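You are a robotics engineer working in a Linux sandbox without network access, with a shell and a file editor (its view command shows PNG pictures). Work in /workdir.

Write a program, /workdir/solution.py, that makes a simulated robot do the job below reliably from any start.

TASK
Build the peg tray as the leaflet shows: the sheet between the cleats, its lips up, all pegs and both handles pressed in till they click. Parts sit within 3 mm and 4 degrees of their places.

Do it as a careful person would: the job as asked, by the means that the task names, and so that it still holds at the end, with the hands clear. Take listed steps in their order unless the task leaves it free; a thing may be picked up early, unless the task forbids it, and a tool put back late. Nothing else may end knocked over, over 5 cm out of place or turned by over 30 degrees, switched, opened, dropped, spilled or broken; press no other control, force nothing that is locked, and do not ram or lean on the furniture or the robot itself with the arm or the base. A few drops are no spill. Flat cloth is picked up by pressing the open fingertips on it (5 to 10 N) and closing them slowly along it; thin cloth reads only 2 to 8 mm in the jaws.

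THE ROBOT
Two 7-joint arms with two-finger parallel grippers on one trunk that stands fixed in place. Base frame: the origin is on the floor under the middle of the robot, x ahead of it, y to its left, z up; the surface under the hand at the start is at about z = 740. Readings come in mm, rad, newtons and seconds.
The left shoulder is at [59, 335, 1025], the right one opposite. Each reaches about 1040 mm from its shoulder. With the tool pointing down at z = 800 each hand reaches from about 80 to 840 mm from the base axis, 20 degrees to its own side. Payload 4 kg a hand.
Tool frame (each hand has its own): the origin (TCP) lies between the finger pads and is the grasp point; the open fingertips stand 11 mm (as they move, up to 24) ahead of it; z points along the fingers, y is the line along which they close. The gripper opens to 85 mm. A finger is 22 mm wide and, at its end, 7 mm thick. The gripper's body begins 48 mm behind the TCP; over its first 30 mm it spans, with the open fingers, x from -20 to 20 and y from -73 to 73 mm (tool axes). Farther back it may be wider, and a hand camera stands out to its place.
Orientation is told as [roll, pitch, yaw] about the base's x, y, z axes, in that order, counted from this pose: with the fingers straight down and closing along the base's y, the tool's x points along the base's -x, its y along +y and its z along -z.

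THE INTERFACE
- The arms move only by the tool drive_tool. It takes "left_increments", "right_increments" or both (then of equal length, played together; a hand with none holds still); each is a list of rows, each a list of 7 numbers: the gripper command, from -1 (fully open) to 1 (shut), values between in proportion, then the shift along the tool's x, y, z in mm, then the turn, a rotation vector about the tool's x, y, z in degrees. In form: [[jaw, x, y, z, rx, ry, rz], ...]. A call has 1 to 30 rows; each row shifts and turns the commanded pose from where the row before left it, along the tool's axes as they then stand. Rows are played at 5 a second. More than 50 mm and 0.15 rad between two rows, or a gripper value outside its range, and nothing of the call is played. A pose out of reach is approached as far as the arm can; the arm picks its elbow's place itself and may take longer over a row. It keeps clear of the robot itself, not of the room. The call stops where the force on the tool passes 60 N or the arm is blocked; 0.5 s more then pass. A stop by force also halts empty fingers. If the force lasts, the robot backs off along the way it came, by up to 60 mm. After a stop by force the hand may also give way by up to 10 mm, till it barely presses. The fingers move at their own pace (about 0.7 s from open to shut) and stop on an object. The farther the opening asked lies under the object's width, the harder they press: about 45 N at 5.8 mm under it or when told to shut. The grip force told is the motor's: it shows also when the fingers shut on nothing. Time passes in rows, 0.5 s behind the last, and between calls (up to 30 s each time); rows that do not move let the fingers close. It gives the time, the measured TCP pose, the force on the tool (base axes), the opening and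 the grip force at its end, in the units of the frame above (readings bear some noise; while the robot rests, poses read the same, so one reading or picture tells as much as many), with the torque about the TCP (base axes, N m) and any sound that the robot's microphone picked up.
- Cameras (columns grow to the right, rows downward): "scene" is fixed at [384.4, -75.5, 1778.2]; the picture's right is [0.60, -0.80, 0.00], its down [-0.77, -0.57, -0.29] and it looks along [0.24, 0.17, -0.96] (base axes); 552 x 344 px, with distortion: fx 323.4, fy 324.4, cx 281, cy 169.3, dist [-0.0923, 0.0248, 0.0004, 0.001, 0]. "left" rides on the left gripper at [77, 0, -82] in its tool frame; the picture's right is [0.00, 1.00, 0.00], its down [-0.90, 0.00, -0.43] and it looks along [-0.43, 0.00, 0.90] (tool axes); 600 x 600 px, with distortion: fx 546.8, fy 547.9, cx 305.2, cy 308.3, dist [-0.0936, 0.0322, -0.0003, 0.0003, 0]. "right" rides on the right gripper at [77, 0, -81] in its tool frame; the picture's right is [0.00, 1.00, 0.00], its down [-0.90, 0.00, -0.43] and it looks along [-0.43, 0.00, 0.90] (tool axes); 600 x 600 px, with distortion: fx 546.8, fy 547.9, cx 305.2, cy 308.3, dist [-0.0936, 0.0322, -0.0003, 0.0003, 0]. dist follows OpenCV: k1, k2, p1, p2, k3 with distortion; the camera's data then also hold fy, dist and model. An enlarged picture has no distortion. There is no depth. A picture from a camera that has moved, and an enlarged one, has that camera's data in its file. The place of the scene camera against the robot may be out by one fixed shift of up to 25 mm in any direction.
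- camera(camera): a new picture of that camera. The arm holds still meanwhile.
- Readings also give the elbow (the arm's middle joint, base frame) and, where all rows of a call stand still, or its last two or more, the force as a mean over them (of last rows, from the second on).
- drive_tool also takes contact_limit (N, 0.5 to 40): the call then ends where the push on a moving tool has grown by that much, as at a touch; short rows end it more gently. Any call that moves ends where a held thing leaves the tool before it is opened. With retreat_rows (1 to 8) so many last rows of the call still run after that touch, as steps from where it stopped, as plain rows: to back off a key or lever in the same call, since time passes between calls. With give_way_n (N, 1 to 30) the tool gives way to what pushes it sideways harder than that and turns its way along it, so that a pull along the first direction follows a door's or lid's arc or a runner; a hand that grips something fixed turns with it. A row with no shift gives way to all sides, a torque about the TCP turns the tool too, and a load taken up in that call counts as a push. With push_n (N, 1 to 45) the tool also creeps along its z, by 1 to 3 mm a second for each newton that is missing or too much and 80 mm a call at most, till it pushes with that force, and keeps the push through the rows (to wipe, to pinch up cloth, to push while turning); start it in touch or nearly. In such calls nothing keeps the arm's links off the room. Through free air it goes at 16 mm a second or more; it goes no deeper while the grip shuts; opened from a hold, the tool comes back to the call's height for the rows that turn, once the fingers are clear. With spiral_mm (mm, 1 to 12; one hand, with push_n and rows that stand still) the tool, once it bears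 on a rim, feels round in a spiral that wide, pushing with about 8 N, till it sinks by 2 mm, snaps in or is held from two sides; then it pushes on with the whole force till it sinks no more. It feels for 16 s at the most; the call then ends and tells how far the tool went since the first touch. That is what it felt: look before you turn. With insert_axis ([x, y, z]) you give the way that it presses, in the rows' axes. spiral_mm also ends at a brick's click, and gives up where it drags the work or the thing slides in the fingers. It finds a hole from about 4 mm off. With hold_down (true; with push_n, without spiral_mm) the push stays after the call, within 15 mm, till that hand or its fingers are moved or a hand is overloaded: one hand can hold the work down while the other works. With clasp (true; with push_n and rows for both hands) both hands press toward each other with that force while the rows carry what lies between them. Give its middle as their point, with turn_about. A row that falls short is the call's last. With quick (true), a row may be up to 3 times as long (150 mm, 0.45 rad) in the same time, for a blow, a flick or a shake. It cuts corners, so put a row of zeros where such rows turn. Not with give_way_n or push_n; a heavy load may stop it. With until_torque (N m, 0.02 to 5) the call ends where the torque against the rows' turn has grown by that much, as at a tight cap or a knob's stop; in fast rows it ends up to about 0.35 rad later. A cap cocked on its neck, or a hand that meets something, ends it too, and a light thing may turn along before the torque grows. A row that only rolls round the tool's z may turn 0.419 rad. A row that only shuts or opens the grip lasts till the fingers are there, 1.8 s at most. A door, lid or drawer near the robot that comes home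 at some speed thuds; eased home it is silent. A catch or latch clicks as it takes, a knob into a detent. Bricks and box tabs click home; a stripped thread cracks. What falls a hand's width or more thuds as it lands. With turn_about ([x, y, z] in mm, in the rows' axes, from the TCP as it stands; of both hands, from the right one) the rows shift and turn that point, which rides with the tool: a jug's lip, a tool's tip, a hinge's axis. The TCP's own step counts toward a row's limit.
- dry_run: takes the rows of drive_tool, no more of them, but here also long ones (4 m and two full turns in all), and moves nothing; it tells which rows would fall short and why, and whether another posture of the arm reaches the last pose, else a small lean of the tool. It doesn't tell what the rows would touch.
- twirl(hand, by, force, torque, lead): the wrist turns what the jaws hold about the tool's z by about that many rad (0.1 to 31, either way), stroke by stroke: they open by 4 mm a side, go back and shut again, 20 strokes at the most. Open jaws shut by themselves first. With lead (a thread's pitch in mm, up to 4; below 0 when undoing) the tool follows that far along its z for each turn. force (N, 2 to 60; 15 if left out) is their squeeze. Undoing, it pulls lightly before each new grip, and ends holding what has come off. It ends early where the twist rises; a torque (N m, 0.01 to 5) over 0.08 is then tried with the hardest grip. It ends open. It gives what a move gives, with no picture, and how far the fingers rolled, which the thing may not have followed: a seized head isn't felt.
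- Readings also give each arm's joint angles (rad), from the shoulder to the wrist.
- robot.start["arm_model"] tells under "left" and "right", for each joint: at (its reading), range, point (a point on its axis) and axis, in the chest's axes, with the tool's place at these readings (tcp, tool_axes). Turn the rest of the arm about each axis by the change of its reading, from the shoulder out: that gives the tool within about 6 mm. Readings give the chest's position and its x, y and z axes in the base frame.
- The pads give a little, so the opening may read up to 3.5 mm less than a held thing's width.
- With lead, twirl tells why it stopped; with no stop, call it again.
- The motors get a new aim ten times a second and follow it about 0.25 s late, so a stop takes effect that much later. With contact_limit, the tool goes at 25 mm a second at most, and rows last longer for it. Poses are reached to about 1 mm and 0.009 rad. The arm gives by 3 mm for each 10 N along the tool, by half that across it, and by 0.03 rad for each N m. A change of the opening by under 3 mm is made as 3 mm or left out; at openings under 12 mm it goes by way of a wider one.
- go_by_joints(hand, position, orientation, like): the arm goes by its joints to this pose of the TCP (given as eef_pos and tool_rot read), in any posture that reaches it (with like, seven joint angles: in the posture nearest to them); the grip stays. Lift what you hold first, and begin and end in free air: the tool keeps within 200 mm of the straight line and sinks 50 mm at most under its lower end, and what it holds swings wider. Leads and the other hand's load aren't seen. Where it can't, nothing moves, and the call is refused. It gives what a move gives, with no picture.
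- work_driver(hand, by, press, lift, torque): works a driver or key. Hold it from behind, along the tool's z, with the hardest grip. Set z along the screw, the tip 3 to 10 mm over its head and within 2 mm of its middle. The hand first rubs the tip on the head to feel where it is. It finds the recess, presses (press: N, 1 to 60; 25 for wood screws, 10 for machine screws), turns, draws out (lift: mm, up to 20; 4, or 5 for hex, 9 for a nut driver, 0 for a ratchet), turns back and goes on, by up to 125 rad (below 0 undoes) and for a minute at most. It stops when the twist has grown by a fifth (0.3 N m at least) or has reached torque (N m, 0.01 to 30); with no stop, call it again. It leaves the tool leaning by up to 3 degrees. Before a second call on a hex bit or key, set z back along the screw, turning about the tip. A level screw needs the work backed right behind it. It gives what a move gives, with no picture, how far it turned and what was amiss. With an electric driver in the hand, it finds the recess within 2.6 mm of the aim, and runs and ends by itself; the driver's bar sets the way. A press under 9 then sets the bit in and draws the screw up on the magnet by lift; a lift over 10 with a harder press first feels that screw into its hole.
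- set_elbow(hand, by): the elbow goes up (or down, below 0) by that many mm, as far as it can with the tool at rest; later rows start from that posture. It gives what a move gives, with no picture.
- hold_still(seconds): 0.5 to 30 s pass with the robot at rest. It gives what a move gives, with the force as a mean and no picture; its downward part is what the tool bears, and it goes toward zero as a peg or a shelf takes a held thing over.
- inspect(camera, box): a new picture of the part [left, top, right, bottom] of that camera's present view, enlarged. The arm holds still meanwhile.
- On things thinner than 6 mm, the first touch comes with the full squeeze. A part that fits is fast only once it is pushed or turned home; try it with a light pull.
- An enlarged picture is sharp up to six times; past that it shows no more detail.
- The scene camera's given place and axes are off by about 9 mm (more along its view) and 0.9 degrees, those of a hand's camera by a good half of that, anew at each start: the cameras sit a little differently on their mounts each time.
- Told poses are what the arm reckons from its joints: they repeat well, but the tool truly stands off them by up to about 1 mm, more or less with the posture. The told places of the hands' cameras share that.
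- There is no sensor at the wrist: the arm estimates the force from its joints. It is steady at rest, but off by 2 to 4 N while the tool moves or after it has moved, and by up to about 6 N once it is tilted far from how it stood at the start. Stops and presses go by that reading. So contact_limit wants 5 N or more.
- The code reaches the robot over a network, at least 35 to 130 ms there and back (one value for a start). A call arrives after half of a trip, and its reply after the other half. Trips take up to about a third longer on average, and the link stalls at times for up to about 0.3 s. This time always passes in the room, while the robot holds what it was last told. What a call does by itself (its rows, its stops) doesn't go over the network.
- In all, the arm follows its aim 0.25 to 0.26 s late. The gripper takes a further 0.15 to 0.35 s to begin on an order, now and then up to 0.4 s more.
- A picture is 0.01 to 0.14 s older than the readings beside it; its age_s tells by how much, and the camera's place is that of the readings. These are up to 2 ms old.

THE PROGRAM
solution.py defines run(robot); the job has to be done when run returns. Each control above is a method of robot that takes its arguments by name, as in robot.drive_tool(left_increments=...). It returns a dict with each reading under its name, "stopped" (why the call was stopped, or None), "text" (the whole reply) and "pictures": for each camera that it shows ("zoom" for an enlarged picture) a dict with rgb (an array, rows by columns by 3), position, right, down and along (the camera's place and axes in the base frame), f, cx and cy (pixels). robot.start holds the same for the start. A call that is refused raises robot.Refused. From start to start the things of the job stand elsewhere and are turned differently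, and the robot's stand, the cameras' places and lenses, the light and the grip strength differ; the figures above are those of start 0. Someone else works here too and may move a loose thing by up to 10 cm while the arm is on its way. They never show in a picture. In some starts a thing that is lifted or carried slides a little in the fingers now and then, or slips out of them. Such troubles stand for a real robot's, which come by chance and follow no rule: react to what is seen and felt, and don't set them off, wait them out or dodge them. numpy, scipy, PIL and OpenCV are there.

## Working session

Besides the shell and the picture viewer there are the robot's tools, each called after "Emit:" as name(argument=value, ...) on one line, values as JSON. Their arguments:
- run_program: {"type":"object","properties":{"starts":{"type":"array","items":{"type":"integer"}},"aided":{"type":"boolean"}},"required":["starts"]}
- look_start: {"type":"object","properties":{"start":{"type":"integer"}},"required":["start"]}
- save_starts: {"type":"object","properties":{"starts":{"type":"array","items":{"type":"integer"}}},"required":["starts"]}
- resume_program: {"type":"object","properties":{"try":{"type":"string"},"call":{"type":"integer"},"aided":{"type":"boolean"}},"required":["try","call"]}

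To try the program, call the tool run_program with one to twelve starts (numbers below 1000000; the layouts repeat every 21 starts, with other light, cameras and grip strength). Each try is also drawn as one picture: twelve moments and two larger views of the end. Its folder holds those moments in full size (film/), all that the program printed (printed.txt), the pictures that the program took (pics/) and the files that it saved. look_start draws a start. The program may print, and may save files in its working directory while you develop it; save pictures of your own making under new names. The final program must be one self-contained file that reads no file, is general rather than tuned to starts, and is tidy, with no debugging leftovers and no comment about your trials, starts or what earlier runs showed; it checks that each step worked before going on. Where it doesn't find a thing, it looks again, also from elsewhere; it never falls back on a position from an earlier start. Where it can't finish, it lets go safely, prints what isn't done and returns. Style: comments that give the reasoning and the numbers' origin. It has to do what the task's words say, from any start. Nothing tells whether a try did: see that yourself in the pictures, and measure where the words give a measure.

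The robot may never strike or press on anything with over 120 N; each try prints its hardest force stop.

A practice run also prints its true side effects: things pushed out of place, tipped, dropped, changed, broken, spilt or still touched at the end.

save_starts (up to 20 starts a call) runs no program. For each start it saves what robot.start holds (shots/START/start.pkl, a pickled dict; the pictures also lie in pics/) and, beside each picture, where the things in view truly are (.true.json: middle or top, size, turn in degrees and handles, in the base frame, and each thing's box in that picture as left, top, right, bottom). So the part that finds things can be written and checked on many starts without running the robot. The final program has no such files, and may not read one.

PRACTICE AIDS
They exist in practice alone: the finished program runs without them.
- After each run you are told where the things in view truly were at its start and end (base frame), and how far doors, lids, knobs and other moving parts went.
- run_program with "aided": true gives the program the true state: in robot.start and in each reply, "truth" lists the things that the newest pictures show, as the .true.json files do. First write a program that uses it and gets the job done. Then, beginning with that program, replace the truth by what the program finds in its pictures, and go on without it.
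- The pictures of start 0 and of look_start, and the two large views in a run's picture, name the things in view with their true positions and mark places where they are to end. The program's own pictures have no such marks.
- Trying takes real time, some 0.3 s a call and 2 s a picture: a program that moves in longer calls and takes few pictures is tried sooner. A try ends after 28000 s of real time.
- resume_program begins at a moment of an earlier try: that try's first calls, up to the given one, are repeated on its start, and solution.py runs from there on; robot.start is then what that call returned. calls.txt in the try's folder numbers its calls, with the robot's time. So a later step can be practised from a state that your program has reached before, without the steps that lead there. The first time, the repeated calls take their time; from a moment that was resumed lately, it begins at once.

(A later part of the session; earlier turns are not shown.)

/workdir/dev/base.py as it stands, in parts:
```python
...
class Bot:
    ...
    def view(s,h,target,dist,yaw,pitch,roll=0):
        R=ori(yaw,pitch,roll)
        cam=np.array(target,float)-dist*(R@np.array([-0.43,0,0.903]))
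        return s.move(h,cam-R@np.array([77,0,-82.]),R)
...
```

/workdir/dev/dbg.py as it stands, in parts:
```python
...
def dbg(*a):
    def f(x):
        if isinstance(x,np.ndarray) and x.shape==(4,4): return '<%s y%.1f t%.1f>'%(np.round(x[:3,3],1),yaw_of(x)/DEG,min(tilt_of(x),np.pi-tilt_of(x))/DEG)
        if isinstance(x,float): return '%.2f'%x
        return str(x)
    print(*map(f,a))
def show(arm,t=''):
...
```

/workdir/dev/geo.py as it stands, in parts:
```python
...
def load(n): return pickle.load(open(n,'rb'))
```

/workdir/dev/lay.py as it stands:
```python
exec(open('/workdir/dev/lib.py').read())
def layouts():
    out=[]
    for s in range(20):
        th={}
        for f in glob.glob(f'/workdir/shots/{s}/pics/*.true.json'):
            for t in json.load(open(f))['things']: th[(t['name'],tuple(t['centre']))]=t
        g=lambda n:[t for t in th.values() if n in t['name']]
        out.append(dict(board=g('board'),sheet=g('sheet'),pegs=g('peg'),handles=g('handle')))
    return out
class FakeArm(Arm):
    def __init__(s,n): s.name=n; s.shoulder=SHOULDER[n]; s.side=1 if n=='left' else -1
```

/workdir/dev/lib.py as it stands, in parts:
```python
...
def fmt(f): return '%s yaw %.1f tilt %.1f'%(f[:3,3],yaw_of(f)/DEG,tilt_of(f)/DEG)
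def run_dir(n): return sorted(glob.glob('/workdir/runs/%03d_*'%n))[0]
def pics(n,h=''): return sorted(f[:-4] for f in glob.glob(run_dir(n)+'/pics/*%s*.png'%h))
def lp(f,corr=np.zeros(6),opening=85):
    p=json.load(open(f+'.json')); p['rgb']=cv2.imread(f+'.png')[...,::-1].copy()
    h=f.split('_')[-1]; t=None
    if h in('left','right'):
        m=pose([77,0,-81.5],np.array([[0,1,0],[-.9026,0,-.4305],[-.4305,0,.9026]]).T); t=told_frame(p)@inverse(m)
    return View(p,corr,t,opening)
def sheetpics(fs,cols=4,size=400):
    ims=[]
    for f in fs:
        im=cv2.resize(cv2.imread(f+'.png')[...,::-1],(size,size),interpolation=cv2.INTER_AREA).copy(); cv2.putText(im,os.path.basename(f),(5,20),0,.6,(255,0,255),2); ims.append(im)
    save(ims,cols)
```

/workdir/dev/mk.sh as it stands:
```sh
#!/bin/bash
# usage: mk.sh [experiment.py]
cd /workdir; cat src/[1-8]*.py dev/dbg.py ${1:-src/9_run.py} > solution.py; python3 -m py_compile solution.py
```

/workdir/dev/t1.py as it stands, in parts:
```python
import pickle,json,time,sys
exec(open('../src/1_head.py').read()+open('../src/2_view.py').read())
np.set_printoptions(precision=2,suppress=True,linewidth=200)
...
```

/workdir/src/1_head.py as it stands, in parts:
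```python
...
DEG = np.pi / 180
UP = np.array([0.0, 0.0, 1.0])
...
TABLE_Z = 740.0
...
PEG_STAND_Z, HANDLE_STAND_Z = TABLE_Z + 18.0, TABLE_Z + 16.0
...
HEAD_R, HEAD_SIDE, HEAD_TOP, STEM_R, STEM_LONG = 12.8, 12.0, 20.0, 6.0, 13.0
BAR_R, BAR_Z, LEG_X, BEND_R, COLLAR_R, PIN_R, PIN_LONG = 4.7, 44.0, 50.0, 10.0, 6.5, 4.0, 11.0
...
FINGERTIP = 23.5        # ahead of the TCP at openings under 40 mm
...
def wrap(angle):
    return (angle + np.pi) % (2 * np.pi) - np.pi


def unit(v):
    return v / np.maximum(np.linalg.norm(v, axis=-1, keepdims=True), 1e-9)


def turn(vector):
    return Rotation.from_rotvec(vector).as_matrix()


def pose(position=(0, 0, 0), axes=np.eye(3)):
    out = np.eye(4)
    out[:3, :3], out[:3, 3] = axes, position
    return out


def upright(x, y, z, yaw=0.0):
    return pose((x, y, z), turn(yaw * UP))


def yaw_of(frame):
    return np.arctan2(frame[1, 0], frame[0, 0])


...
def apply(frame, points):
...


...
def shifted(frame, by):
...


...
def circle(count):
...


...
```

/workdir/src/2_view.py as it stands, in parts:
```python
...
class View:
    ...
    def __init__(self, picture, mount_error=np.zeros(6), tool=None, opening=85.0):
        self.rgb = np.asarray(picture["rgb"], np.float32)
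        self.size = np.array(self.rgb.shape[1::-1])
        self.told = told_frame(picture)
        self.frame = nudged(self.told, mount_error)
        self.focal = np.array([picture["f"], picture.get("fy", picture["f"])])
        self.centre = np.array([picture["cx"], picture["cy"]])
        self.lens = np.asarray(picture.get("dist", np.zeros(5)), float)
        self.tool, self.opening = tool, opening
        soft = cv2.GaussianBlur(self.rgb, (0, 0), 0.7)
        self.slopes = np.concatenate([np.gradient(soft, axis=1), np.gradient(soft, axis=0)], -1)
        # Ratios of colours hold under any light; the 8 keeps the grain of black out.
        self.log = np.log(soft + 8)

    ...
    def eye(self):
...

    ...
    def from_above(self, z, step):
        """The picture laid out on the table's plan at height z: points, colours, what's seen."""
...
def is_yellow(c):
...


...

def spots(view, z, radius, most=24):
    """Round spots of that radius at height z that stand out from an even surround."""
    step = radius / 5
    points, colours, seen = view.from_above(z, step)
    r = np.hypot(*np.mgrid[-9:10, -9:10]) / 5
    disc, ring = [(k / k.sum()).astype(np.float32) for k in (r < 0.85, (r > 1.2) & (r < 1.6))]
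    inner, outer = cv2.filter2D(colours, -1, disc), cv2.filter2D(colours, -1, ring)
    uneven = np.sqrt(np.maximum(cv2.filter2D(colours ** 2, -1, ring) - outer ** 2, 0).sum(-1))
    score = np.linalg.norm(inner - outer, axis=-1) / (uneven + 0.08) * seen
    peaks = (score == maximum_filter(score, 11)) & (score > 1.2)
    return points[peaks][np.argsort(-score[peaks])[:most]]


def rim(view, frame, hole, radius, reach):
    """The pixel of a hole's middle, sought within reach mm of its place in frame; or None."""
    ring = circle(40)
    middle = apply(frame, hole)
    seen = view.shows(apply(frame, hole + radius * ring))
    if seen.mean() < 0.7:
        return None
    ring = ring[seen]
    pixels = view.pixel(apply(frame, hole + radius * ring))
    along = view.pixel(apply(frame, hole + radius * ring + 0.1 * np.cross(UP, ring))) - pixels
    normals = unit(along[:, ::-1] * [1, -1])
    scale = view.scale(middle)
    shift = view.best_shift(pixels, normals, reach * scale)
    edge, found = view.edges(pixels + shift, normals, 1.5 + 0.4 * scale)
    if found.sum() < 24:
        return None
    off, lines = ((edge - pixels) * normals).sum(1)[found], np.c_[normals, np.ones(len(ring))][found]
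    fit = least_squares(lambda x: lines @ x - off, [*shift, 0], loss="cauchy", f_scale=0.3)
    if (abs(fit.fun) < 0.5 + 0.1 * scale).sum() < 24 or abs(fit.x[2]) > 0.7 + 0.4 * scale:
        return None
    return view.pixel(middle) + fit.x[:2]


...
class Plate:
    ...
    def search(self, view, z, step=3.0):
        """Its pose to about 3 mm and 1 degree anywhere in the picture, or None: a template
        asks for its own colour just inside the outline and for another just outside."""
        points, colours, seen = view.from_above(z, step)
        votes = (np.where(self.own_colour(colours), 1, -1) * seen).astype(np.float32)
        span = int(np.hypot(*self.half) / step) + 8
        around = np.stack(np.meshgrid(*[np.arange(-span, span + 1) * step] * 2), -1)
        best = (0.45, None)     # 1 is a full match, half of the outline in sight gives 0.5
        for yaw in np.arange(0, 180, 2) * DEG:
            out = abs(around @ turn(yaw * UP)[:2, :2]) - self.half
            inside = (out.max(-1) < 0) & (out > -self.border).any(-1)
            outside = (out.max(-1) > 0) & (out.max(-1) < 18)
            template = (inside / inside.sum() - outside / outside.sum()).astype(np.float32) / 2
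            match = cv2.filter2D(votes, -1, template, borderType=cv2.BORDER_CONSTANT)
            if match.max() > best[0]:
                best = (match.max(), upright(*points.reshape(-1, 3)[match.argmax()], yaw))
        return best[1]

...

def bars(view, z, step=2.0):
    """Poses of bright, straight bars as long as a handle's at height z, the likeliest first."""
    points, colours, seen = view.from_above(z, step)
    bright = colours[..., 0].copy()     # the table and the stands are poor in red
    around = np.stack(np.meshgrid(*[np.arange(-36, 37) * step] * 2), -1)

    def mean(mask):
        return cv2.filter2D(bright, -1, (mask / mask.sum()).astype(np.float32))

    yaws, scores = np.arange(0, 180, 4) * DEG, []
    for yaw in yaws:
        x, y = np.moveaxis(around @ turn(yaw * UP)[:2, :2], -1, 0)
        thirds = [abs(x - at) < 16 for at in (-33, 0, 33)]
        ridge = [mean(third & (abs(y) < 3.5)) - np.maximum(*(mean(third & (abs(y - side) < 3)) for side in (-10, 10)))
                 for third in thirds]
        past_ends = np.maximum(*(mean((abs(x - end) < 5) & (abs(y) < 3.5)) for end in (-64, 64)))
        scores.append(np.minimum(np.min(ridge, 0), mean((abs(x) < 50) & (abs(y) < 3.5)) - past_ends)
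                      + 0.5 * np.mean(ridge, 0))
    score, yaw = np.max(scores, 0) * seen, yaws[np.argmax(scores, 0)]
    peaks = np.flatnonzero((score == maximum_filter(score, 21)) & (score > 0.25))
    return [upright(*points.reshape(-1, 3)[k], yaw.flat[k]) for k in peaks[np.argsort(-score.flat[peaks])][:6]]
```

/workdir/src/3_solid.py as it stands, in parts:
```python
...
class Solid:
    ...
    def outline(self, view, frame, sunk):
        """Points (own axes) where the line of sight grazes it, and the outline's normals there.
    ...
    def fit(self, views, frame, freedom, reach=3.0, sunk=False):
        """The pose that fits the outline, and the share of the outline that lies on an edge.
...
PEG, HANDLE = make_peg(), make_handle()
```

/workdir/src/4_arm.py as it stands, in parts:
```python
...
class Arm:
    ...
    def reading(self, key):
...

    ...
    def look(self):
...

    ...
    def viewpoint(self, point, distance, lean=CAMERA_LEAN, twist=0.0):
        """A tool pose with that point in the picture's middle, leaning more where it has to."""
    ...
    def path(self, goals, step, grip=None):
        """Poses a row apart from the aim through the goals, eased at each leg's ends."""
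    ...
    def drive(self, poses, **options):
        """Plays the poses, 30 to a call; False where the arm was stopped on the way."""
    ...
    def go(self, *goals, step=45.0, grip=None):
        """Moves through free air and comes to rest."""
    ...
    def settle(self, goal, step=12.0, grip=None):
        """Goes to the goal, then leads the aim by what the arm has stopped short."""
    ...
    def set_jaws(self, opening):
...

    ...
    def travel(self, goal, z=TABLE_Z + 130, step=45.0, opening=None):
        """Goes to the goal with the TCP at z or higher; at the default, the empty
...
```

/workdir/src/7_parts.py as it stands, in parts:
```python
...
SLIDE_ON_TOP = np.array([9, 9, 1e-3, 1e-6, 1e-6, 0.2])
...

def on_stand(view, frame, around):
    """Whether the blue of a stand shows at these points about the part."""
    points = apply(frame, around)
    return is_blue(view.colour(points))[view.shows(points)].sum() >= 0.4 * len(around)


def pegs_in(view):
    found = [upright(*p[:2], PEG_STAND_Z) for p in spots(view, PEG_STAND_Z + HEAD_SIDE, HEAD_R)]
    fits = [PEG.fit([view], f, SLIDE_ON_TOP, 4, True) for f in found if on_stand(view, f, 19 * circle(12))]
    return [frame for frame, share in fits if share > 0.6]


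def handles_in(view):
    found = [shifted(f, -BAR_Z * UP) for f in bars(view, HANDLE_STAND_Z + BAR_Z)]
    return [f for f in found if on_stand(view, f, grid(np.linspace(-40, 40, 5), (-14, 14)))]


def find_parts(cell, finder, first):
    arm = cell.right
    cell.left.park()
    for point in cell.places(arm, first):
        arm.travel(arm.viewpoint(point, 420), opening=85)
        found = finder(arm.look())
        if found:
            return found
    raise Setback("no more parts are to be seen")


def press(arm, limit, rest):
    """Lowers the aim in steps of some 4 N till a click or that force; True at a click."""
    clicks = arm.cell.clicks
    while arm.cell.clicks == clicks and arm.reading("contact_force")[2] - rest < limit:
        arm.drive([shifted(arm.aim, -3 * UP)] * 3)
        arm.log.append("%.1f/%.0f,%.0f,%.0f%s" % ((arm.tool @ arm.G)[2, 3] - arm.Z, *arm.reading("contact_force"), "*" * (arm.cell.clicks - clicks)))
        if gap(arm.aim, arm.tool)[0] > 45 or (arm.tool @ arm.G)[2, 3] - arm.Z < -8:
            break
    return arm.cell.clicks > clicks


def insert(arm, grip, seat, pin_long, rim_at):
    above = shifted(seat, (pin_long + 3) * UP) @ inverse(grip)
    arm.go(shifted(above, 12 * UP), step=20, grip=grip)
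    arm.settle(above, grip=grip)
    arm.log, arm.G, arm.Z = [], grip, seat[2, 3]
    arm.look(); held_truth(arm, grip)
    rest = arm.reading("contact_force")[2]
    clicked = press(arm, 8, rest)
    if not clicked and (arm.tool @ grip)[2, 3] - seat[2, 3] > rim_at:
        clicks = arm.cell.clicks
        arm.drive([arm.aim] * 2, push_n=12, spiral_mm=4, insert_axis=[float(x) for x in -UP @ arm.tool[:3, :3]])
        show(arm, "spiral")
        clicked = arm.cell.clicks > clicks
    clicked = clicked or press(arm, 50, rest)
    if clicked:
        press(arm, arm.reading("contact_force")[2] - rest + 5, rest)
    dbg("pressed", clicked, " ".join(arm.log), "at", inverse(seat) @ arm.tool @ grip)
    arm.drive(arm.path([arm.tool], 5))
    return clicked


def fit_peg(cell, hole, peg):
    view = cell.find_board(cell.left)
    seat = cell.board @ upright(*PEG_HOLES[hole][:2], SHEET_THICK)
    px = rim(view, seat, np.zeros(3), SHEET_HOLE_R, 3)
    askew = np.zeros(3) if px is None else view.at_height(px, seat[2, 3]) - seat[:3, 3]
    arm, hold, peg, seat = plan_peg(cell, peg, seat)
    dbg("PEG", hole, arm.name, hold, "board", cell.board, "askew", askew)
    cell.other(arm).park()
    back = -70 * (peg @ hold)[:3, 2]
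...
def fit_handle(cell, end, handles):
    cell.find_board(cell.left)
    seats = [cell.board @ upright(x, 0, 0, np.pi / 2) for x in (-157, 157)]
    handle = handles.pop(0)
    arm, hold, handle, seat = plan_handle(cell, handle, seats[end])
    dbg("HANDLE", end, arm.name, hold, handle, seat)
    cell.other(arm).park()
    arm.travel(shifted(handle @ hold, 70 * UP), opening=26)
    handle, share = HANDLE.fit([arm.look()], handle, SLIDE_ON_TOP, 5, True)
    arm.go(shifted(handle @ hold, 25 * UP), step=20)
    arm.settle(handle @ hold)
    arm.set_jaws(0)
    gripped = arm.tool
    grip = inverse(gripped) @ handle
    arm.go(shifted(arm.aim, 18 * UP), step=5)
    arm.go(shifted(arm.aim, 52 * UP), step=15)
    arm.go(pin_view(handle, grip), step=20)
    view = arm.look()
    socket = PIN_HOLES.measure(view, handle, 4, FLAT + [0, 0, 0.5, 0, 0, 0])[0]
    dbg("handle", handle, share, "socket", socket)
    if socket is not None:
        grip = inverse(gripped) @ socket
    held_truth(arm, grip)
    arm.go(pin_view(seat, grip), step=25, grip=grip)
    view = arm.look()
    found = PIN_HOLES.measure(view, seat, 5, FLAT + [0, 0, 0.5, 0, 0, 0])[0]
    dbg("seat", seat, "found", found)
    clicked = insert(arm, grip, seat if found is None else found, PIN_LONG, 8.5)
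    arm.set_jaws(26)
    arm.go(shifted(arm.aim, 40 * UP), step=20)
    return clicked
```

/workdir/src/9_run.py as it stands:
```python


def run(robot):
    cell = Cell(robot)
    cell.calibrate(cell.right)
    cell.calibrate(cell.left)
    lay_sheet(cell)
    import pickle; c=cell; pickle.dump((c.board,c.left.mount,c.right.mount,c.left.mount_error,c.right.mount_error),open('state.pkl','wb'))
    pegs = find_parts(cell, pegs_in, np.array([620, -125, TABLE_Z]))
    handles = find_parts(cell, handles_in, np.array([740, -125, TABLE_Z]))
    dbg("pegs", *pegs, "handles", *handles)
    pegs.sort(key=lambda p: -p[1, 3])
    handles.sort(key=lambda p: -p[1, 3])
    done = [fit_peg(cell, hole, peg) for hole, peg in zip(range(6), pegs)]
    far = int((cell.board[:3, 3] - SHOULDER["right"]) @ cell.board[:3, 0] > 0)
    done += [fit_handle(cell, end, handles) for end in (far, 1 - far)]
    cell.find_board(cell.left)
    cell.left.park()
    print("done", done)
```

Emit:
run_program(starts=[2,5,7,8,13,15], aided=true)

```text
start 2: the program ran to its end; ended at 49 s after 27 calls; force stops 0; side effects: none; picture: runs/014_start2/film.png
truly, at the start (base frame, mm): tray board middle [705.0, 181.0, 750.0], turned 1.0 degrees; facing sheet middle [738.0, 419.0, 749.0], turned -179.0 degrees; locating peg middle [555.0, -102.0, 761.0], turned -90.0 degrees; locating peg middle [555.0, -150.0, 761.0], turned -90.0 degrees; locating peg middle [555.0, -198.0, 761.0], turned -90.0 degrees; locating peg middle [605.0, -102.0, 761.0], turned -90.0 degrees; locating peg middle [605.0, -150.0, 761.0], turned -90.0 degrees; locating peg middle [605.0, -198.0, 761.0], turned -90.0 degrees; carrying handle middle [740.0, -115.0, 775.0], turned -90.0 degrees;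 carrying handle middle [740.0, -185.0, 775.0], turned -90.0 degrees
truly, at the end (base frame, mm): tray board middle [705.0, 181.0, 750.0], turned 1.0 degrees; facing sheet middle [738.0, 419.0, 749.0], turned -179.0 degrees; locating peg middle [555.0, -102.0, 761.0], turned -90.0 degrees; locating peg middle [555.0, -150.0, 761.0], turned -90.0 degrees; locating peg middle [555.0, -198.0, 761.0], turned -90.0 degrees; locating peg middle [605.0, -102.0, 761.0], turned -90.0 degrees; locating peg middle [605.0, -150.0, 761.0], turned -90.0 degrees; locating peg middle [605.0, -198.0, 761.0], turned -90.0 degrees; carrying handle middle [740.0, -115.0, 775.0], turned -90.0 degrees; carrying handle middle [740.0, -185.0, 775.0], turned -90.0 degrees
calibrated right [0.92 1.95 4.96] [0.1  0.65 0.26] slip 0.84 rms 0.06 [10, 9, 8, 10, 4] <[704.8 180.2 756. ] y1.3 t0.0>

start 5: the program ran to its end; ended at 49 s after 27 calls; force stops 0; side effects: none; picture: runs/014_start5/film.png
truly, at the start (base frame, mm): tray board middle [671.0, 146.0, 750.0], turned -2.0 degrees; facing sheet middle [744.0, 428.0, 749.0], turned -3.0 degrees; locating peg middle [555.0, -152.0, 761.0], turned -90.0 degrees; locating peg middle [555.0, -200.0, 761.0], turned -90.0 degrees; locating peg middle [555.0, -248.0, 761.0], turned -90.0 degrees; locating peg middle [605.0, -152.0, 761.0], turned -90.0 degrees; locating peg middle [605.0, -200.0, 761.0], turned -90.0 degrees; locating peg middle [605.0, -248.0, 761.0], turned -90.0 degrees; carrying handle middle [740.0, -165.0, 775.0], turned -90.0 degrees; carrying handle middle [740.0, -235.0, 775.0], turned -90.0 degrees
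truly, at the end (base frame, mm): tray board middle [671.0, 146.0, 750.0], turned -2.0 degrees; facing sheet middle [744.0, 428.0, 749.0], turned -3.0 degrees; locating peg middle [555.0, -152.0, 761.0], turned -90.0 degrees; locating peg middle [555.0, -200.0, 761.0], turned -90.0 degrees; locating peg middle [555.0, -248.0, 761.0], turned -90.0 degrees; locating peg middle [605.0, -152.0, 761.0], turned -90.0 degrees; locating peg middle [605.0, -200.0, 761.0], turned -90.0 degrees; locating peg middle [605.0, -248.0, 761.0], turned -90.0 degrees; carrying handle middle [740.0, -165.0, 775.0], turned -90.0 degrees; carrying handle middle [740.0, -235.0, 775.0], turned -90.0 degrees; leaflet middle [1002.0, -20.0, 873.0], turned -84.0 degrees
calibrated right [-5.82  1.96 -4.85] [0.25 0.66 0.21] slip 0.58 rms 0.06 [9, 9, 8, 10, 4] <[671.2 144.7 756. ] y-1.8 t0.0>

start 7: the program ran to its end; ended at 50 s after 27 calls; force stops 0; side effects: none; picture: runs/014_start7/film.png
truly, at the start (base frame, mm): tray board middle [698.0, 247.0, 750.0], turned -18.0 degrees; facing sheet middle [727.0, 528.0, 749.0], turned 173.0 degrees; locating peg middle [555.0, -2.0, 761.0], turned -90.0 degrees; locating peg middle [555.0, -50.0, 761.0], turned -90.0 degrees; locating peg middle [555.0, -98.0, 761.0], turned -90.0 degrees; locating peg middle [605.0, -2.0, 761.0], turned -90.0 degrees; locating peg middle [605.0, -50.0, 761.0], turned -90.0 degrees; locating peg middle [605.0, -98.0, 761.0], turned -90.0 degrees; carrying handle middle [740.0, -15.0, 775.0], turned -90.0 degrees; carrying handle middle [740.0, -85.0, 775.0], turned -90.0 degrees
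truly, at the end (base frame, mm): tray board middle [698.0, 247.0, 750.0], turned -18.0 degrees; facing sheet middle [727.0, 528.0, 749.0], turned 173.0 degrees; locating peg middle [555.0, -2.0, 761.0], turned -90.0 degrees; locating peg middle [555.0, -50.0, 761.0], turned -90.0 degrees; locating peg middle [555.0, -98.0, 761.0], turned -90.0 degrees; locating peg middle [605.0, -2.0, 761.0], turned -90.0 degrees; locating peg middle [605.0, -50.0, 761.0], turned -90.0 degrees; locating peg middle [605.0, -98.0, 761.0], turned -90.0 degrees; carrying handle middle [740.0, -15.0, 775.0], turned -90.0 degrees; carrying handle middle [740.0, -85.0, 775.0], turned -90.0 degrees
calibrated right [ 0.36 -1.48 -9.95] [ 0.02  0.81 -0.55] slip 0.67 rms 0.06 [10, 10, 9, 6, 4] <[696.9 248.5 756. ] y162.5 t0.0>

start 8: the program ran to its end; ended at 51 s after 27 calls; force stops 0; side effects: none; picture: runs/014_start8/film.png
truly, at the start (base frame, mm): tray board middle [738.0, 173.0, 750.0], turned -22.0 degrees; facing sheet middle [758.0, 534.0, 749.0], turned -41.0 degrees; locating peg middle [605.0, -102.0, 761.0], turned -90.0 degrees; locating peg middle [605.0, -150.0, 761.0], turned -90.0 degrees; locating peg middle [605.0, -198.0, 761.0], turned -90.0 degrees; locating peg middle [655.0, -102.0, 761.0], turned -90.0 degrees; locating peg middle [655.0, -150.0, 761.0], turned -90.0 degrees; locating peg middle [655.0, -198.0, 761.0], turned -90.0 degrees; carrying handle middle [790.0, -115.0, 775.0], turned -90.0 degrees; carrying handle middle [790.0, -185.0, 775.0], turned -90.0 degrees
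truly, at the end (base frame, mm): tray board middle [738.0, 173.0, 750.0], turned -22.0 degrees; facing sheet middle [758.0, 534.0, 749.0], turned -41.0 degrees; locating peg middle [605.0, -102.0, 761.0], turned -90.0 degrees; locating peg middle [605.0, -150.0, 761.0], turned -90.0 degrees; locating peg middle [605.0, -198.0, 761.0], turned -90.0 degrees; locating peg middle [655.0, -102.0, 761.0], turned -90.0 degrees; locating peg middle [655.0, -150.0, 761.0], turned -90.0 degrees; locating peg middle [655.0, -198.0, 761.0], turned -90.0 degrees; carrying handle middle [790.0, -115.0, 775.0], turned -90.0 degrees; carrying handle middle [790.0, -185.0, 775.0], turned -90.0 degrees; leaflet middle [1093.0, 130.0, 873.0], turned -84.0 degrees
calibrated right [ 4.22 -1.15 11.55] [ 0.33  0.03 -0.65] slip 0.43 rms 0.06 [10, 4, 8, 10, 2] <[737.9 173.2 756. ] y157.9 t0.0>

start 13: the program ran to its end; ended at 49 s after 27 calls; force stops 0; side effects: none; picture: runs/014_start13/film.png
truly, at the start (base frame, mm): tray board middle [719.0, 179.0, 750.0], turned 102.0 degrees; facing sheet middle [725.0, 514.0, 749.0], turned -14.0 degrees; locating peg middle [555.0, -52.0, 761.0], turned -90.0 degrees; locating peg middle [555.0, -100.0, 761.0], turned -90.0 degrees; locating peg middle [555.0, -148.0, 761.0], turned -90.0 degrees; locating peg middle [605.0, -52.0, 761.0], turned -90.0 degrees; locating peg middle [605.0, -100.0, 761.0], turned -90.0 degrees; locating peg middle [605.0, -148.0, 761.0], turned -90.0 degrees; carrying handle middle [740.0, -65.0, 775.0], turned -90.0 degrees; carrying handle middle [740.0, -135.0, 775.0], turned -90.0 degrees
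truly, at the end (base frame, mm): tray board middle [719.0, 179.0, 750.0], turned 102.0 degrees; facing sheet middle [725.0, 514.0, 749.0], turned -14.0 degrees; locating peg middle [555.0, -52.0, 761.0], turned -90.0 degrees; locating peg middle [555.0, -100.0, 761.0], turned -90.0 degrees; locating peg middle [555.0, -148.0, 761.0], turned -90.0 degrees; locating peg middle [605.0, -52.0, 761.0], turned -90.0 degrees; locating peg middle [605.0, -100.0, 761.0], turned -90.0 degrees; locating peg middle [605.0, -148.0, 761.0], turned -90.0 degrees; carrying handle middle [740.0, -65.0, 775.0], turned -90.0 degrees; carrying handle middle [740.0, -135.0, 775.0], turned -90.0 degrees; leaflet middle [1005.0, 93.0, 873.0], turned -100.0 degrees
calibrated right [-6.62  3.11 -6.93] [ 0.01  0.46 -0.06] slip 0.64 rms 0.08 [10, 10, 9, 10, 7] <[719.3 179.2 756. ] y102.5 t0.0>

start 15: the program ran to its end; ended at 43 s after 23 calls; force stops 0; side effects: none; picture: runs/014_start15/film.png
truly, at the start (base frame, mm): tray board middle [737.0, 67.0, 750.0], turned 97.0 degrees; facing sheet middle [686.0, 496.0, 749.0], turned -44.0 degrees; locating peg middle [555.0, -152.0, 761.0], turned -90.0 degrees; locating peg middle [555.0, -200.0, 761.0], turned -90.0 degrees; locating peg middle [555.0, -248.0, 761.0], turned -90.0 degrees; locating peg middle [605.0, -152.0, 761.0], turned -90.0 degrees; locating peg middle [605.0, -200.0, 761.0], turned -90.0 degrees; locating peg middle [605.0, -248.0, 761.0], turned -90.0 degrees; carrying handle middle [740.0, -165.0, 775.0], turned -90.0 degrees; carrying handle middle [740.0, -235.0, 775.0], turned -90.0 degrees
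truly, at the end (base frame, mm): tray board middle [737.0, 67.0, 750.0], turned 97.0 degrees; facing sheet middle [686.0, 496.0, 749.0], turned -44.0 degrees; locating peg middle [555.0, -152.0, 761.0], turned -90.0 degrees; locating peg middle [555.0, -200.0, 761.0], turned -90.0 degrees; locating peg middle [555.0, -248.0, 761.0], turned -90.0 degrees; locating peg middle [605.0, -152.0, 761.0], turned -90.0 degrees; locating peg middle [605.0, -200.0, 761.0], turned -90.0 degrees; locating peg middle [605.0, -248.0, 761.0], turned -90.0 degrees; carrying handle middle [740.0, -165.0, 775.0], turned -90.0 degrees; carrying handle middle [740.0, -235.0, 775.0], turned -90.0 degrees; leaflet middle [1023.0, 35.0, 873.0], turned -81.0 degrees
calibrated right [ 1.98 -0.57  2.18] [-0.33 -0.19 -0.32] slip 0.39 rms 0.06 [10, 10, 9, 10, 7] <[736.8  66.8 756. ] y97.4 t0.0>
```

```bash
cd /workdir && python3 - <<'E'
s=open('dev/dbg.py').read()
s=s.replace("print(*map(f,a))","print(*map(f,a),file=open('log.txt','a'))")
open('dev/dbg.py','w').write(s)
s=open('dev/lib.py').read()
s=s.replace("def run_dir(n): return sorted(glob.glob('/workdir/runs/%03d_*'%n))[0]","def run_dir(n): return sorted(glob.glob('/workdir/runs/%03d_*'%n if isinstance(n,int) else '/workdir/runs/%03d_start%d'%n))[0]")
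open('dev/lib.py','w').write(s)
E
cat > /tmp/t.py <<'E'
exec(open('dev/lib.py').read())
fs=[]
for s in (2,5,7,8,13,15): fs+=pics((14,s),'right')[-4:]
sheetpics([fs[k] for k in (0,4,8,12,16,20,1,5,9,13,17,21,2,6,10,15,19,23)],6,270)
E
python3 /tmp/t.py
```

```text
(no output)
```

View /tmp/a.png

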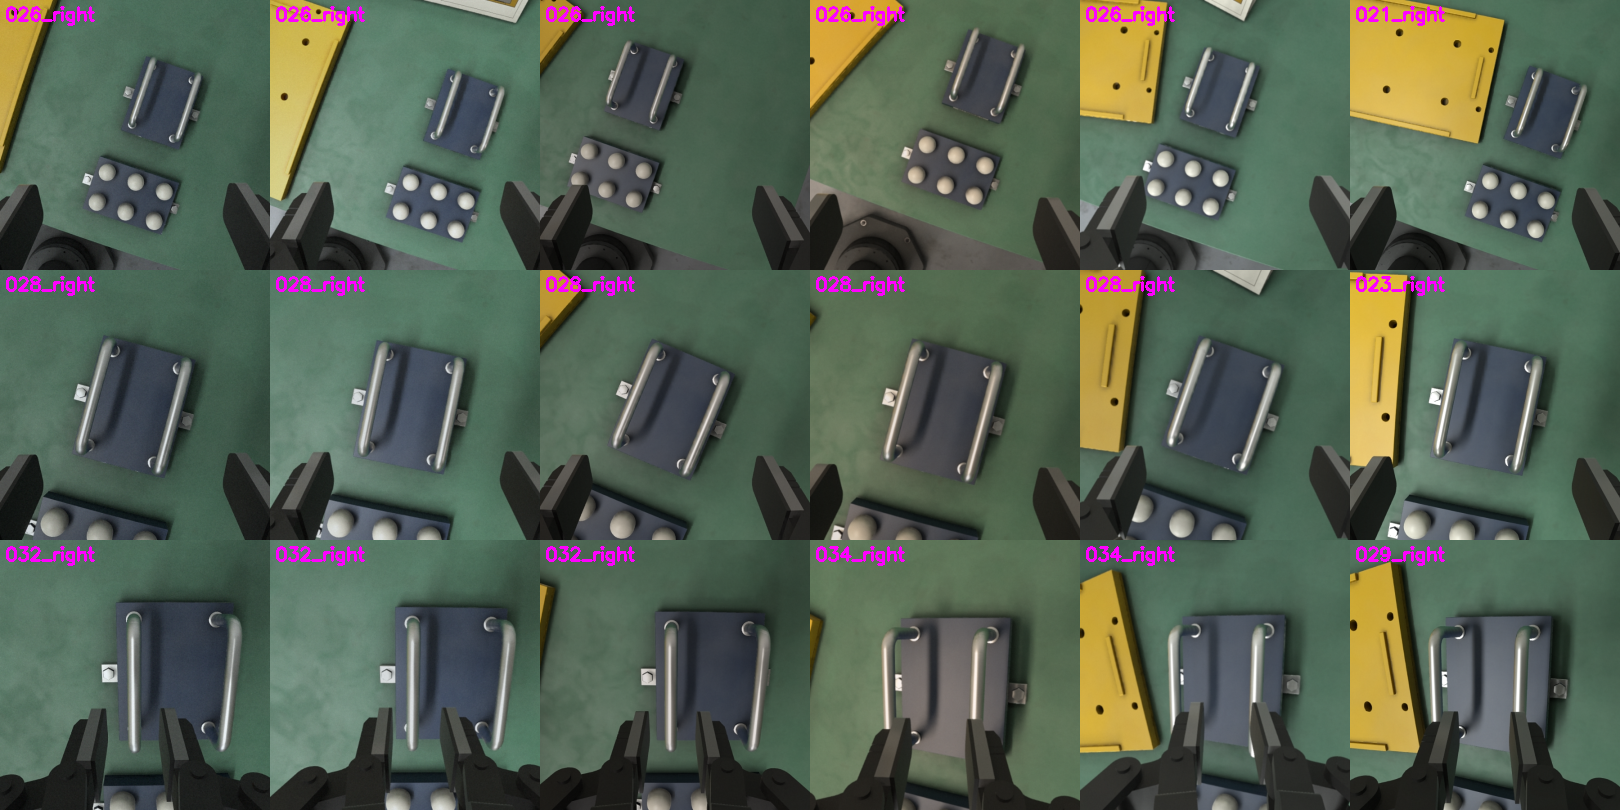

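```bash
cd /workdir && python3 - <<'E'
s=open('src/2_view.py').read()
old=s[s.index("def spots("):s.index("def rim(")]
new='''def patch_means(image, step, span):
    """Offsets (mm) about a point of a plan picture, and a function that gives for each of
    its points the mean over a patch of these offsets."""
    count = int(span / step)
    around = np.stack(np.meshgrid(*[np.arange(-count, count + 1) * step] * 2), -1)
    image = np.ascontiguousarray(image, np.float32)
    return around, lambda patch: cv2.filter2D(image, -1, (patch / patch.sum()).astype(np.float32))


def peaks(score, least, apart, most):
    """Flat indices of the best local peaks."""
    found = np.flatnonzero((score == maximum_filter(score, 2 * apart + 1)) & (score > least))
    return found[np.argsort(-score.flat[found])][:most]


def spots(view, z, step=2.0):
    """Places at height z of round spots as big as a peg's head and brighter than all around them.
    Brightness is judged in red, of which the table and the stands have little."""
    points, colours, seen = view.from_above(z, step)
    around, mean = patch_means(colours[..., 0], step, 24)
    r = np.linalg.norm(around, axis=-1)
    ring = (r > HEAD_R + 4) & (r < HEAD_R + 9)
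    sides = [mean(ring & (around @ way[:2] > 0.8 * r)) for way in circle(8)]
    inner = mean(r < HEAD_R - 1)
    score = (inner - np.sort(sides, 0)[-2]) * seen      # one side may have a bolt or a neighbour
    return points.reshape(-1, 3)[peaks(score, 0.2, 8, 12)]


def bars(view, z, step=2.0):
    """Poses at height z of bright, straight bars as long as a handle's."""
    points, colours, seen = view.from_above(z, step)
    around, mean = patch_means(colours[..., 0], step, 70)
    yaws, fits, gapless = np.arange(0, 180, 3) * DEG, [], []
    for yaw in yaws:
        x, y = np.moveaxis(around @ turn(yaw * UP)[:2, :2], -1, 0)
        core, beside = abs(y) < 3.5, abs(abs(y) - 9) < 2.5
        ridges = [mean(core & piece) - mean(beside & piece) for piece in (abs(x - at) < 9 for at in range(-45, 46, 18))]
        fits.append(np.mean(ridges, 0))
        gapless.append(np.min(ridges[1:-1], 0))
    best = np.argmax(fits, 0)
    score = np.max(fits, 0) * seen * (np.take_along_axis(np.array(gapless), best[None], 0)[0] > 0.25)
    return [upright(*points.reshape(-1, 3)[k], yaws[best.flat[k]]) for k in peaks(score, 0.35, 15, 5)]


'''
s=s.replace(old,new)
s=s[:s.rindex("def bars(")].rstrip()+"\n"
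old=s[s.index("        votes = (np.where(self.own"):s.index("        return best[1]")]
new='''        # Unseen places don't vote; the margin keeps the picture's edge from being mirrored.
        votes = np.pad(np.where(self.own_colour(colours), 1, -1) * seen, 70)
        around, mean = patch_means(votes, step, np.hypot(*self.half) + 26)
        best = (0.45, None)     # 1 is a full match, half of the outline in sight gives 0.5
        for yaw in np.arange(0, 180, 2) * DEG:
            out = abs(around @ turn(yaw * UP)[:2, :2]) - self.half
            inside = (out.max(-1) < 0) & (out > -self.border).any(-1)
            outside = (out.max(-1) > 0) & (out.max(-1) < 18)
            match = (mean(inside) - mean(outside))[70:-70, 70:-70] / 2
            if match.max() > best[0]:
                best = (match.max(), upright(*points.reshape(-1, 3)[match.argmax()], yaw))
'''
s=s.replace(old,new)
open('src/2_view.py','w').write(s)
E
cat > /tmp/t.py <<'E'
exec(open('dev/lay.py').read())
L=layouts()
def logview(v,mode):
    soft=cv2.GaussianBlur(v.rgb,(0,0),.7)
    im={'lin':soft,'sqrt':20*np.sqrt(soft+4),'log':80*np.log(soft+15)}[mode]
    v.slopes=np.concatenate([np.gradient(im,axis=1),np.gradient(im,axis=0)],-1); return v
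for s in (2,5,7,8,13,15):
    me,T=pickle.load(open(run_dir((14,s))+'/t.pkl','rb')); f=pics((14,s),'right')[-4:]
    v=lp(f[0],me); P=np.array([t['centre'][:2] for t in L[s]['pegs']]); H=np.array([t['centre'][:2] for t in L[s]['handles']])
    near=lambda A,p:p[:2]-A[np.linalg.norm(A-p[:2],axis=1).argmin()]
    t=time.time(); sp=spots(v,770)
    fits=[PEG.fit([v],upright(*p[:2],758),SLIDE_ON_TOP,4,True) for p in sp]
    print(s,'pegs',' '.join('%.1f/%.2f'%(np.linalg.norm(near(P,f[:3,3])),q) for f,q in fits),round(time.time()-t,1))
    t=time.time(); print('  bars',[(near(H,b[:3,3]).round(),round(yaw_of(b)/DEG)) for b in bars(v,800)],round(time.time()-t,1))
    v=lp(f[1],me); B=bars(v,800); print('  close',[(near(H,b[:3,3]).round(),round(yaw_of(b)/DEG)) for b in B])
    for mode in ('lin','sqrt','log'):
        logview(v,mode); r=[HANDLE.fit([v],shifted(b,-44*UP),SLIDE_ON_TOP,3,True) for b in B[:2]]
        print('     ',mode,[(near(H,f[:3,3]).round(1),round(float(wrap(2*yaw_of(f))/2/DEG),1),round(float(q),2)) for f,q in r])
E
python3 /tmp/t.py | sed 's/array//g'
```

```text
2 pegs 0.8/1.00 0.8/0.90 0.9/0.98 0.9/0.83 0.9/0.83 1.0/0.98 173.7/0.14 95.9/0.26 26.8/0.22 131.9/0.22 172.7/0.24 105.1/0.11 1.4
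  bars [(([ 1., -1.]), 0), (([-5.,  1.]), 0), (([-53., 175.]), 0), (([ 43., 177.]), 0), (([-229.,   13.]), 90)] 3.5
  close [(([2., 1.]), 0), (([2., 1.]), 0), (([-114.,   21.]), 174), (([-82.,  35.]), 90)]
      lin [(([-0.5, -0.5]), 0.2, 0.67), (([ 0.7, -0.7]), 0.3, 0.54)]
      sqrt [(([-0.4, -0.6]), 0.1, 0.8), (([ 0.2, -0.6]), 0.4, 0.62)]
      log [(([-0.4, -0.6]), 0.1, 0.83), (([ 0.2, -0.6]), 0.4, 0.61)]
5 pegs 0.7/0.97 0.5/0.95 0.6/0.92 0.2/0.87 0.5/0.95 0.2/0.86 182.8/0.24 94.8/0.33 131.1/0.25 184.7/0.27 35.9/0.21 322.3/0.22 1.3
  bars [(([ 1., -0.]), 0), (([ 1., -0.]), 0), (([-159.,  196.]), 0), (([ 23., 190.]), 177), (([-87., 194.]), 0)] 3.7
  close [(([3., 1.]), 0), (([3., 1.]), 0), (([-83.,  35.]), 90), (([-105.,   19.]), 0)]
      lin [(([-0.4, -1.3]), -0.1, 0.79), (([ 0. , -1.2]), 0.1, 0.54)]
      sqrt [(([-0.3, -1.3]), -0.2, 0.8), (([ 0.1, -1.1]), 0.1, 0.57)]
      log [(([-0.3, -1.3]), -0.2, 0.79), (([-0., -1.]), -0.0, 0.6)]
7 pegs 1.1/1.00 0.9/0.80 1.1/1.00 0.9/0.83 1.3/0.82 0.7/0.63 179.5/0.14 127.9/0.19 98.8/0.19 170.8/0.13 1.2
  bars [(([-1.,  3.]), 0), (([-3.,  3.]), 0), (([ 21., 111.]), 159), (([-139.,  -45.]), 0), (([-229.,  -19.]), 90)] 3.7
  close [(([2., 2.]), 0), (([-2.,  2.]), 0), (([-82.,  28.]), 90)]
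      lin [(([-0. ,  1.3]), 0.5, 0.67), (([-0.1,  1.4]), 0.8, 0.56)]
      sqrt [(([-0. ,  1.3]), 0.4, 0.75), (([-0.3,  1.5]), 0.7, 0.63)]
      log [(([-0. ,  1.3]), 0.4, 0.76), (([-0.3,  1.6]), 0.7, 0.63)]
8 pegs 0.2/1.00 0.4/1.00 0.2/0.81 0.4/0.93 0.7/1.00 0.6/0.93 30.0/0.14 128.3/0.32 186.9/0.15 113.0/0.12 168.8/0.23 143.8/0.08 1.4
  bars [(([-3., -1.]), 0), (([-9., -1.]), 0), (([-341.,   83.]), 177), (([ -5., 137.]), 156)] 3.0
  close [(([3., 1.]), 0), (([-129.,   27.]), 0), (([1., 1.]), 0), (([-99.,  35.]), 90)]
      lin [(([ 0.2, -0.5]), 0.0, 0.81), (([-128.8,   25.9]), -1.0, 0.24)]
      sqrt [(([ 0.2, -0.6]), -0.0, 0.82), (([-128.8,   25.9]), -1.1, 0.24)]
      log [(([ 0.2, -0.6]), -0.0, 0.82), (([-128.8,   25.9]), -1.1, 0.24)]
13 pegs 0.7/1.00 0.7/0.95 0.6/1.00 0.6/1.00 0.6/0.97 0.6/1.00 175.7/0.20 92.6/0.30 36.0/0.22 175.6/0.17 127.2/0.17 106.2/0.19 1.4
  bars [(([0., 1.]), 0), (([0., 1.]), 0), (([ 2., 69.]), 12), (([-106.,  149.]), 105), (([138., -29.]), 9)] 3.1
  close [(([1., 0.]), 0), (([1., 0.]), 0), (([ 7., 64.]), 12)]
      lin [(([0.1, 0.3]), 0.1, 0.56), (([0.6, 0.6]), -0.2, 0.49)]
      sqrt [(([0.2, 0.2]), 0.1, 0.77), (([0.6, 0.6]), -0.1, 0.52)]
      log [(([0.2, 0.2]), 0.0, 0.81), (([0.6, 0.7]), -0.1, 0.52)]
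15 pegs 0.2/0.97 0.2/0.95 0.4/0.87 0.3/0.85 0.2/0.90 0.3/0.86 183.3/0.41 177.0/0.22 127.7/0.32 41.2/0.22 94.0/0.26 104.6/0.22 1.5
  bars [(([1., 2.]), 0), (([ 1., -0.]), 0), (([-11.,  66.]), 9), (([-229.,   64.]), 90), (([ 91., 126.]), 96)] 3.7
  close [(([3., 1.]), 0), (([-1., 51.]), 9), (([35., 55.]), 6), (([1., 1.]), 0), (([-105.,   29.]), 171)]
      lin [(([-0.7, -0.4]), 0.1, 0.8), (([ 2.8, 51.7]), 7.3, 0.32)]
      sqrt [(([-0.6, -0.4]), 0.0, 0.81), (([ 2.7, 51.7]), 7.3, 0.32)]
      log [(([-0.5, -0.4]), -0.0, 0.83), (([ 0.7, 51.4]), 7.4, 0.32)]
```

```bash
cd /workdir && python3 - <<'E'
s=open('src/2_view.py').read()
s=s.replace('''        self.slopes = np.concatenate([np.gradient(soft, axis=1), np.gradient(soft, axis=0)], -1)''','''        # The root keeps the glints on metal from outweighing its outline.
        root = 20 * np.sqrt(soft + 4)
        self.slopes = np.concatenate([np.gradient(root, axis=1), np.gradient(root, axis=0)], -1)''')
s=s.replace('''    score = np.max(fits, 0) * seen * (np''','''    score = np.max(fits, 0) * seen * ~is_yellow(colours) * (np''')
open('src/2_view.py','w').write(s)
s=open('src/7_parts.py').read()
old=s[s.index("def on_stand("):s.index("def find_parts(")]
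new='''def pegs_in(view):
    fits = [PEG.fit([view], upright(*p[:2], PEG_STAND_Z), SLIDE_ON_TOP, 4, True)
            for p in spots(view, PEG_STAND_Z + HEAD_SIDE)]
    return [frame for frame, share in fits if share > 0.55]


def handles_in(view):
    fits = [HANDLE.fit([view], shifted(f, -BAR_Z * UP), SLIDE_ON_TOP, 7, True) for f in bars(view, HANDLE_STAND_Z + BAR_Z)]
    dbg("handle fits", *[x for f in fits for x in f])
    return [frame for frame, share in fits if share > 0.45]


'''
s=s.replace(old,new)
s=s.replace('''    arm.travel(shifted(handle @ hold, 70 * UP), opening=26)
    handle, share = HANDLE.fit([arm.look()], handle, SLIDE_ON_TOP, 5, True)
    arm.go(shifted(handle @ hold, 25 * UP), step=20)
''','''    arm.travel(arm.viewpoint(handle[:3, 3], 260), opening=85)
    handle, share = HANDLE.fit([arm.look()], handle, SLIDE_ON_TOP, 5, True)
    arm.travel(shifted(handle @ hold, 40 * UP), opening=26)
''')
s=s.replace('''    clicked = clicked or press(arm, 50, rest)''','''    clicked = clicked or press(arm, 0.7 * arm.reading("grasp_force"), rest)''')
s=s.replace('''    clicked = insert(arm, grip, seat if found is None else found, PIN_LONG, 8.5)
    arm.set_jaws(26)
''','''    clicked = insert(arm, grip, seat if found is None else found, PIN_LONG, 8.5)
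    arm.set_jaws(26)
    if not clicked:
        clicked = tamp(arm, apply(arm.tool @ grip, BAR_Z * UP), 4.3)
''')
s=s.replace('''def fit_peg(''','''def tamp(arm, point, below):
    """Presses on a part with the fingertips, 5 mm apart so that it is centred between them."""
    axes = arm.aim[:3, :3]
    corner = np.array([np.clip(-200 * axes[2, 0], -11, 11), 0, FINGERTIP])
    onward = unit(axes[:, 2] - axes[2, 0] * 0 - (axes[:, 2] @ unit(axes[:, 0] * [1, 1, 0])) * unit(axes[:, 0] * [1, 1, 0]))
    touch = pose(point - below * onward - axes @ corner, axes)
    arm.go(shifted(arm.aim, 32 * UP), step=15)
    arm.set_jaws(5)
    arm.settle(shifted(touch, 9 * UP))
    arm.log, arm.G, arm.Z = [], np.eye(4), touch[2, 3]
    clicked = press(arm, 50, arm.reading("contact_force")[2])
    dbg("tamped", clicked, " ".join(arm.log), arm.opening)
    arm.look()
    arm.drive(arm.path([arm.tool], 5))
    return clicked


def fit_peg(''')
s=s.replace("- arm.Z < -8","- arm.Z < -14")
open('src/7_parts.py','w').write(s)
s=open('src/9_run.py').read()
s=s.replace("np.array([620, -125, TABLE_Z])","np.array([620, -125, TABLE_Z])")
open('src/9_run.py','w').write(s)
E
dev/mk.sh
```

```text
(no output)
```

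Emit:
run_program(starts=[0,2], aided=true)

```text
start 0: the program ran to its end; ended at 592 s after 396 calls; force stops 0; side effects: pt handle0 is still touched; picture: runs/015_start0/film.png
truly, at the start (base frame, mm): tray board middle [682.0, 187.0, 750.0], turned -110.0 degrees; facing sheet middle [685.0, 534.0, 749.0], turned 174.0 degrees; locating peg middle [555.0, -52.0, 761.0], turned -90.0 degrees; locating peg middle [555.0, -100.0, 761.0], turned -90.0 degrees; locating peg middle [555.0, -148.0, 761.0], turned -90.0 degrees; locating peg middle [605.0, -52.0, 761.0], turned -90.0 degrees; locating peg middle [605.0, -100.0, 761.0], turned -90.0 degrees; locating peg middle [605.0, -148.0, 761.0], turned -90.0 degrees; carrying handle middle [740.0, -65.0, 775.0], turned -90.0 degrees; carrying handle middle [740.0, -135.0, 775.0], turned -90.0 degrees
truly, at the end (base frame, mm): tray board middle [697.0, 183.0, 750.0], turned -109.0 degrees; facing sheet middle [698.0, 183.0, 765.0], turned 71.0 degrees; locating peg middle [711.0, 72.0, 762.0], turned -74.0 degrees; locating peg middle [651.0, 199.0, 762.0], turned -61.0 degrees; locating peg middle [684.0, 293.0, 761.0], turned -49.0 degrees; locating peg middle [618.0, 105.0, 762.0], turned -77.0 degrees; locating peg middle [744.0, 167.0, 762.0], turned -65.0 degrees; locating peg middle [777.0, 261.0, 762.0], turned -54.0 degrees; carrying handle middle [540.0, -613.0, 981.0], turned -120.0 degrees; carrying handle middle [740.0, -135.0, 775.0], turned -90.0 degrees
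done [True, True, True, True, True, True, False, True]

start 2: the program crashed; ended at 482 s after 330 calls; force stops 0; side effects: none; picture: runs/015_start2/film.png
truly, at the start (base frame, mm): tray board middle [705.0, 181.0, 750.0], turned 1.0 degrees; facing sheet middle [738.0, 419.0, 749.0], turned -179.0 degrees; locating peg middle [555.0, -102.0, 761.0], turned -90.0 degrees; locating peg middle [555.0, -150.0, 761.0], turned -90.0 degrees; locating peg middle [555.0, -198.0, 761.0], turned -90.0 degrees; locating peg middle [605.0, -102.0, 761.0], turned -90.0 degrees; locating peg middle [605.0, -150.0, 761.0], turned -90.0 degrees; locating peg middle [605.0, -198.0, 761.0], turned -90.0 degrees; carrying handle middle [740.0, -115.0, 775.0], turned -90.0 degrees; carrying handle middle [740.0, -185.0, 775.0], turned -90.0 degrees
truly, at the end (base frame, mm): tray board middle [709.0, 178.0, 750.0], turned 1.0 degrees; facing sheet middle [709.0, 178.0, 765.0], turned -179.0 degrees; locating peg middle [608.0, 225.0, 761.0], turned -59.0 degrees; locating peg middle [708.0, 227.0, 761.0], turned -55.0 degrees; locating peg middle [809.0, 229.0, 762.0], turned -51.0 degrees; locating peg middle [610.0, 127.0, 761.0], turned -72.0 degrees; locating peg middle [710.0, 129.0, 762.0], turned -66.0 degrees; locating peg middle [810.0, 131.0, 761.0], turned -61.0 degrees; carrying handle middle [740.0, -115.0, 775.0], turned -90.0 degrees; carrying handle middle [866.0, 181.0, 775.0], turned 1.0 degrees; leaflet middle [1019.0, 227.0, 873.0], turned -98.0 degrees
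Traceback (most recent call last):
  File "solution.py", line 1065, in run
    done += [fit_handle(cell, end, handles) for end in (far, 1 - far)]
             ~~~~~~~~~~^^^^^^^^^^^^^^^^^^^^
  File "solution.py", line 1001, in fit_handle
    handle = handles.pop(0)
IndexError: pop from empty list
```

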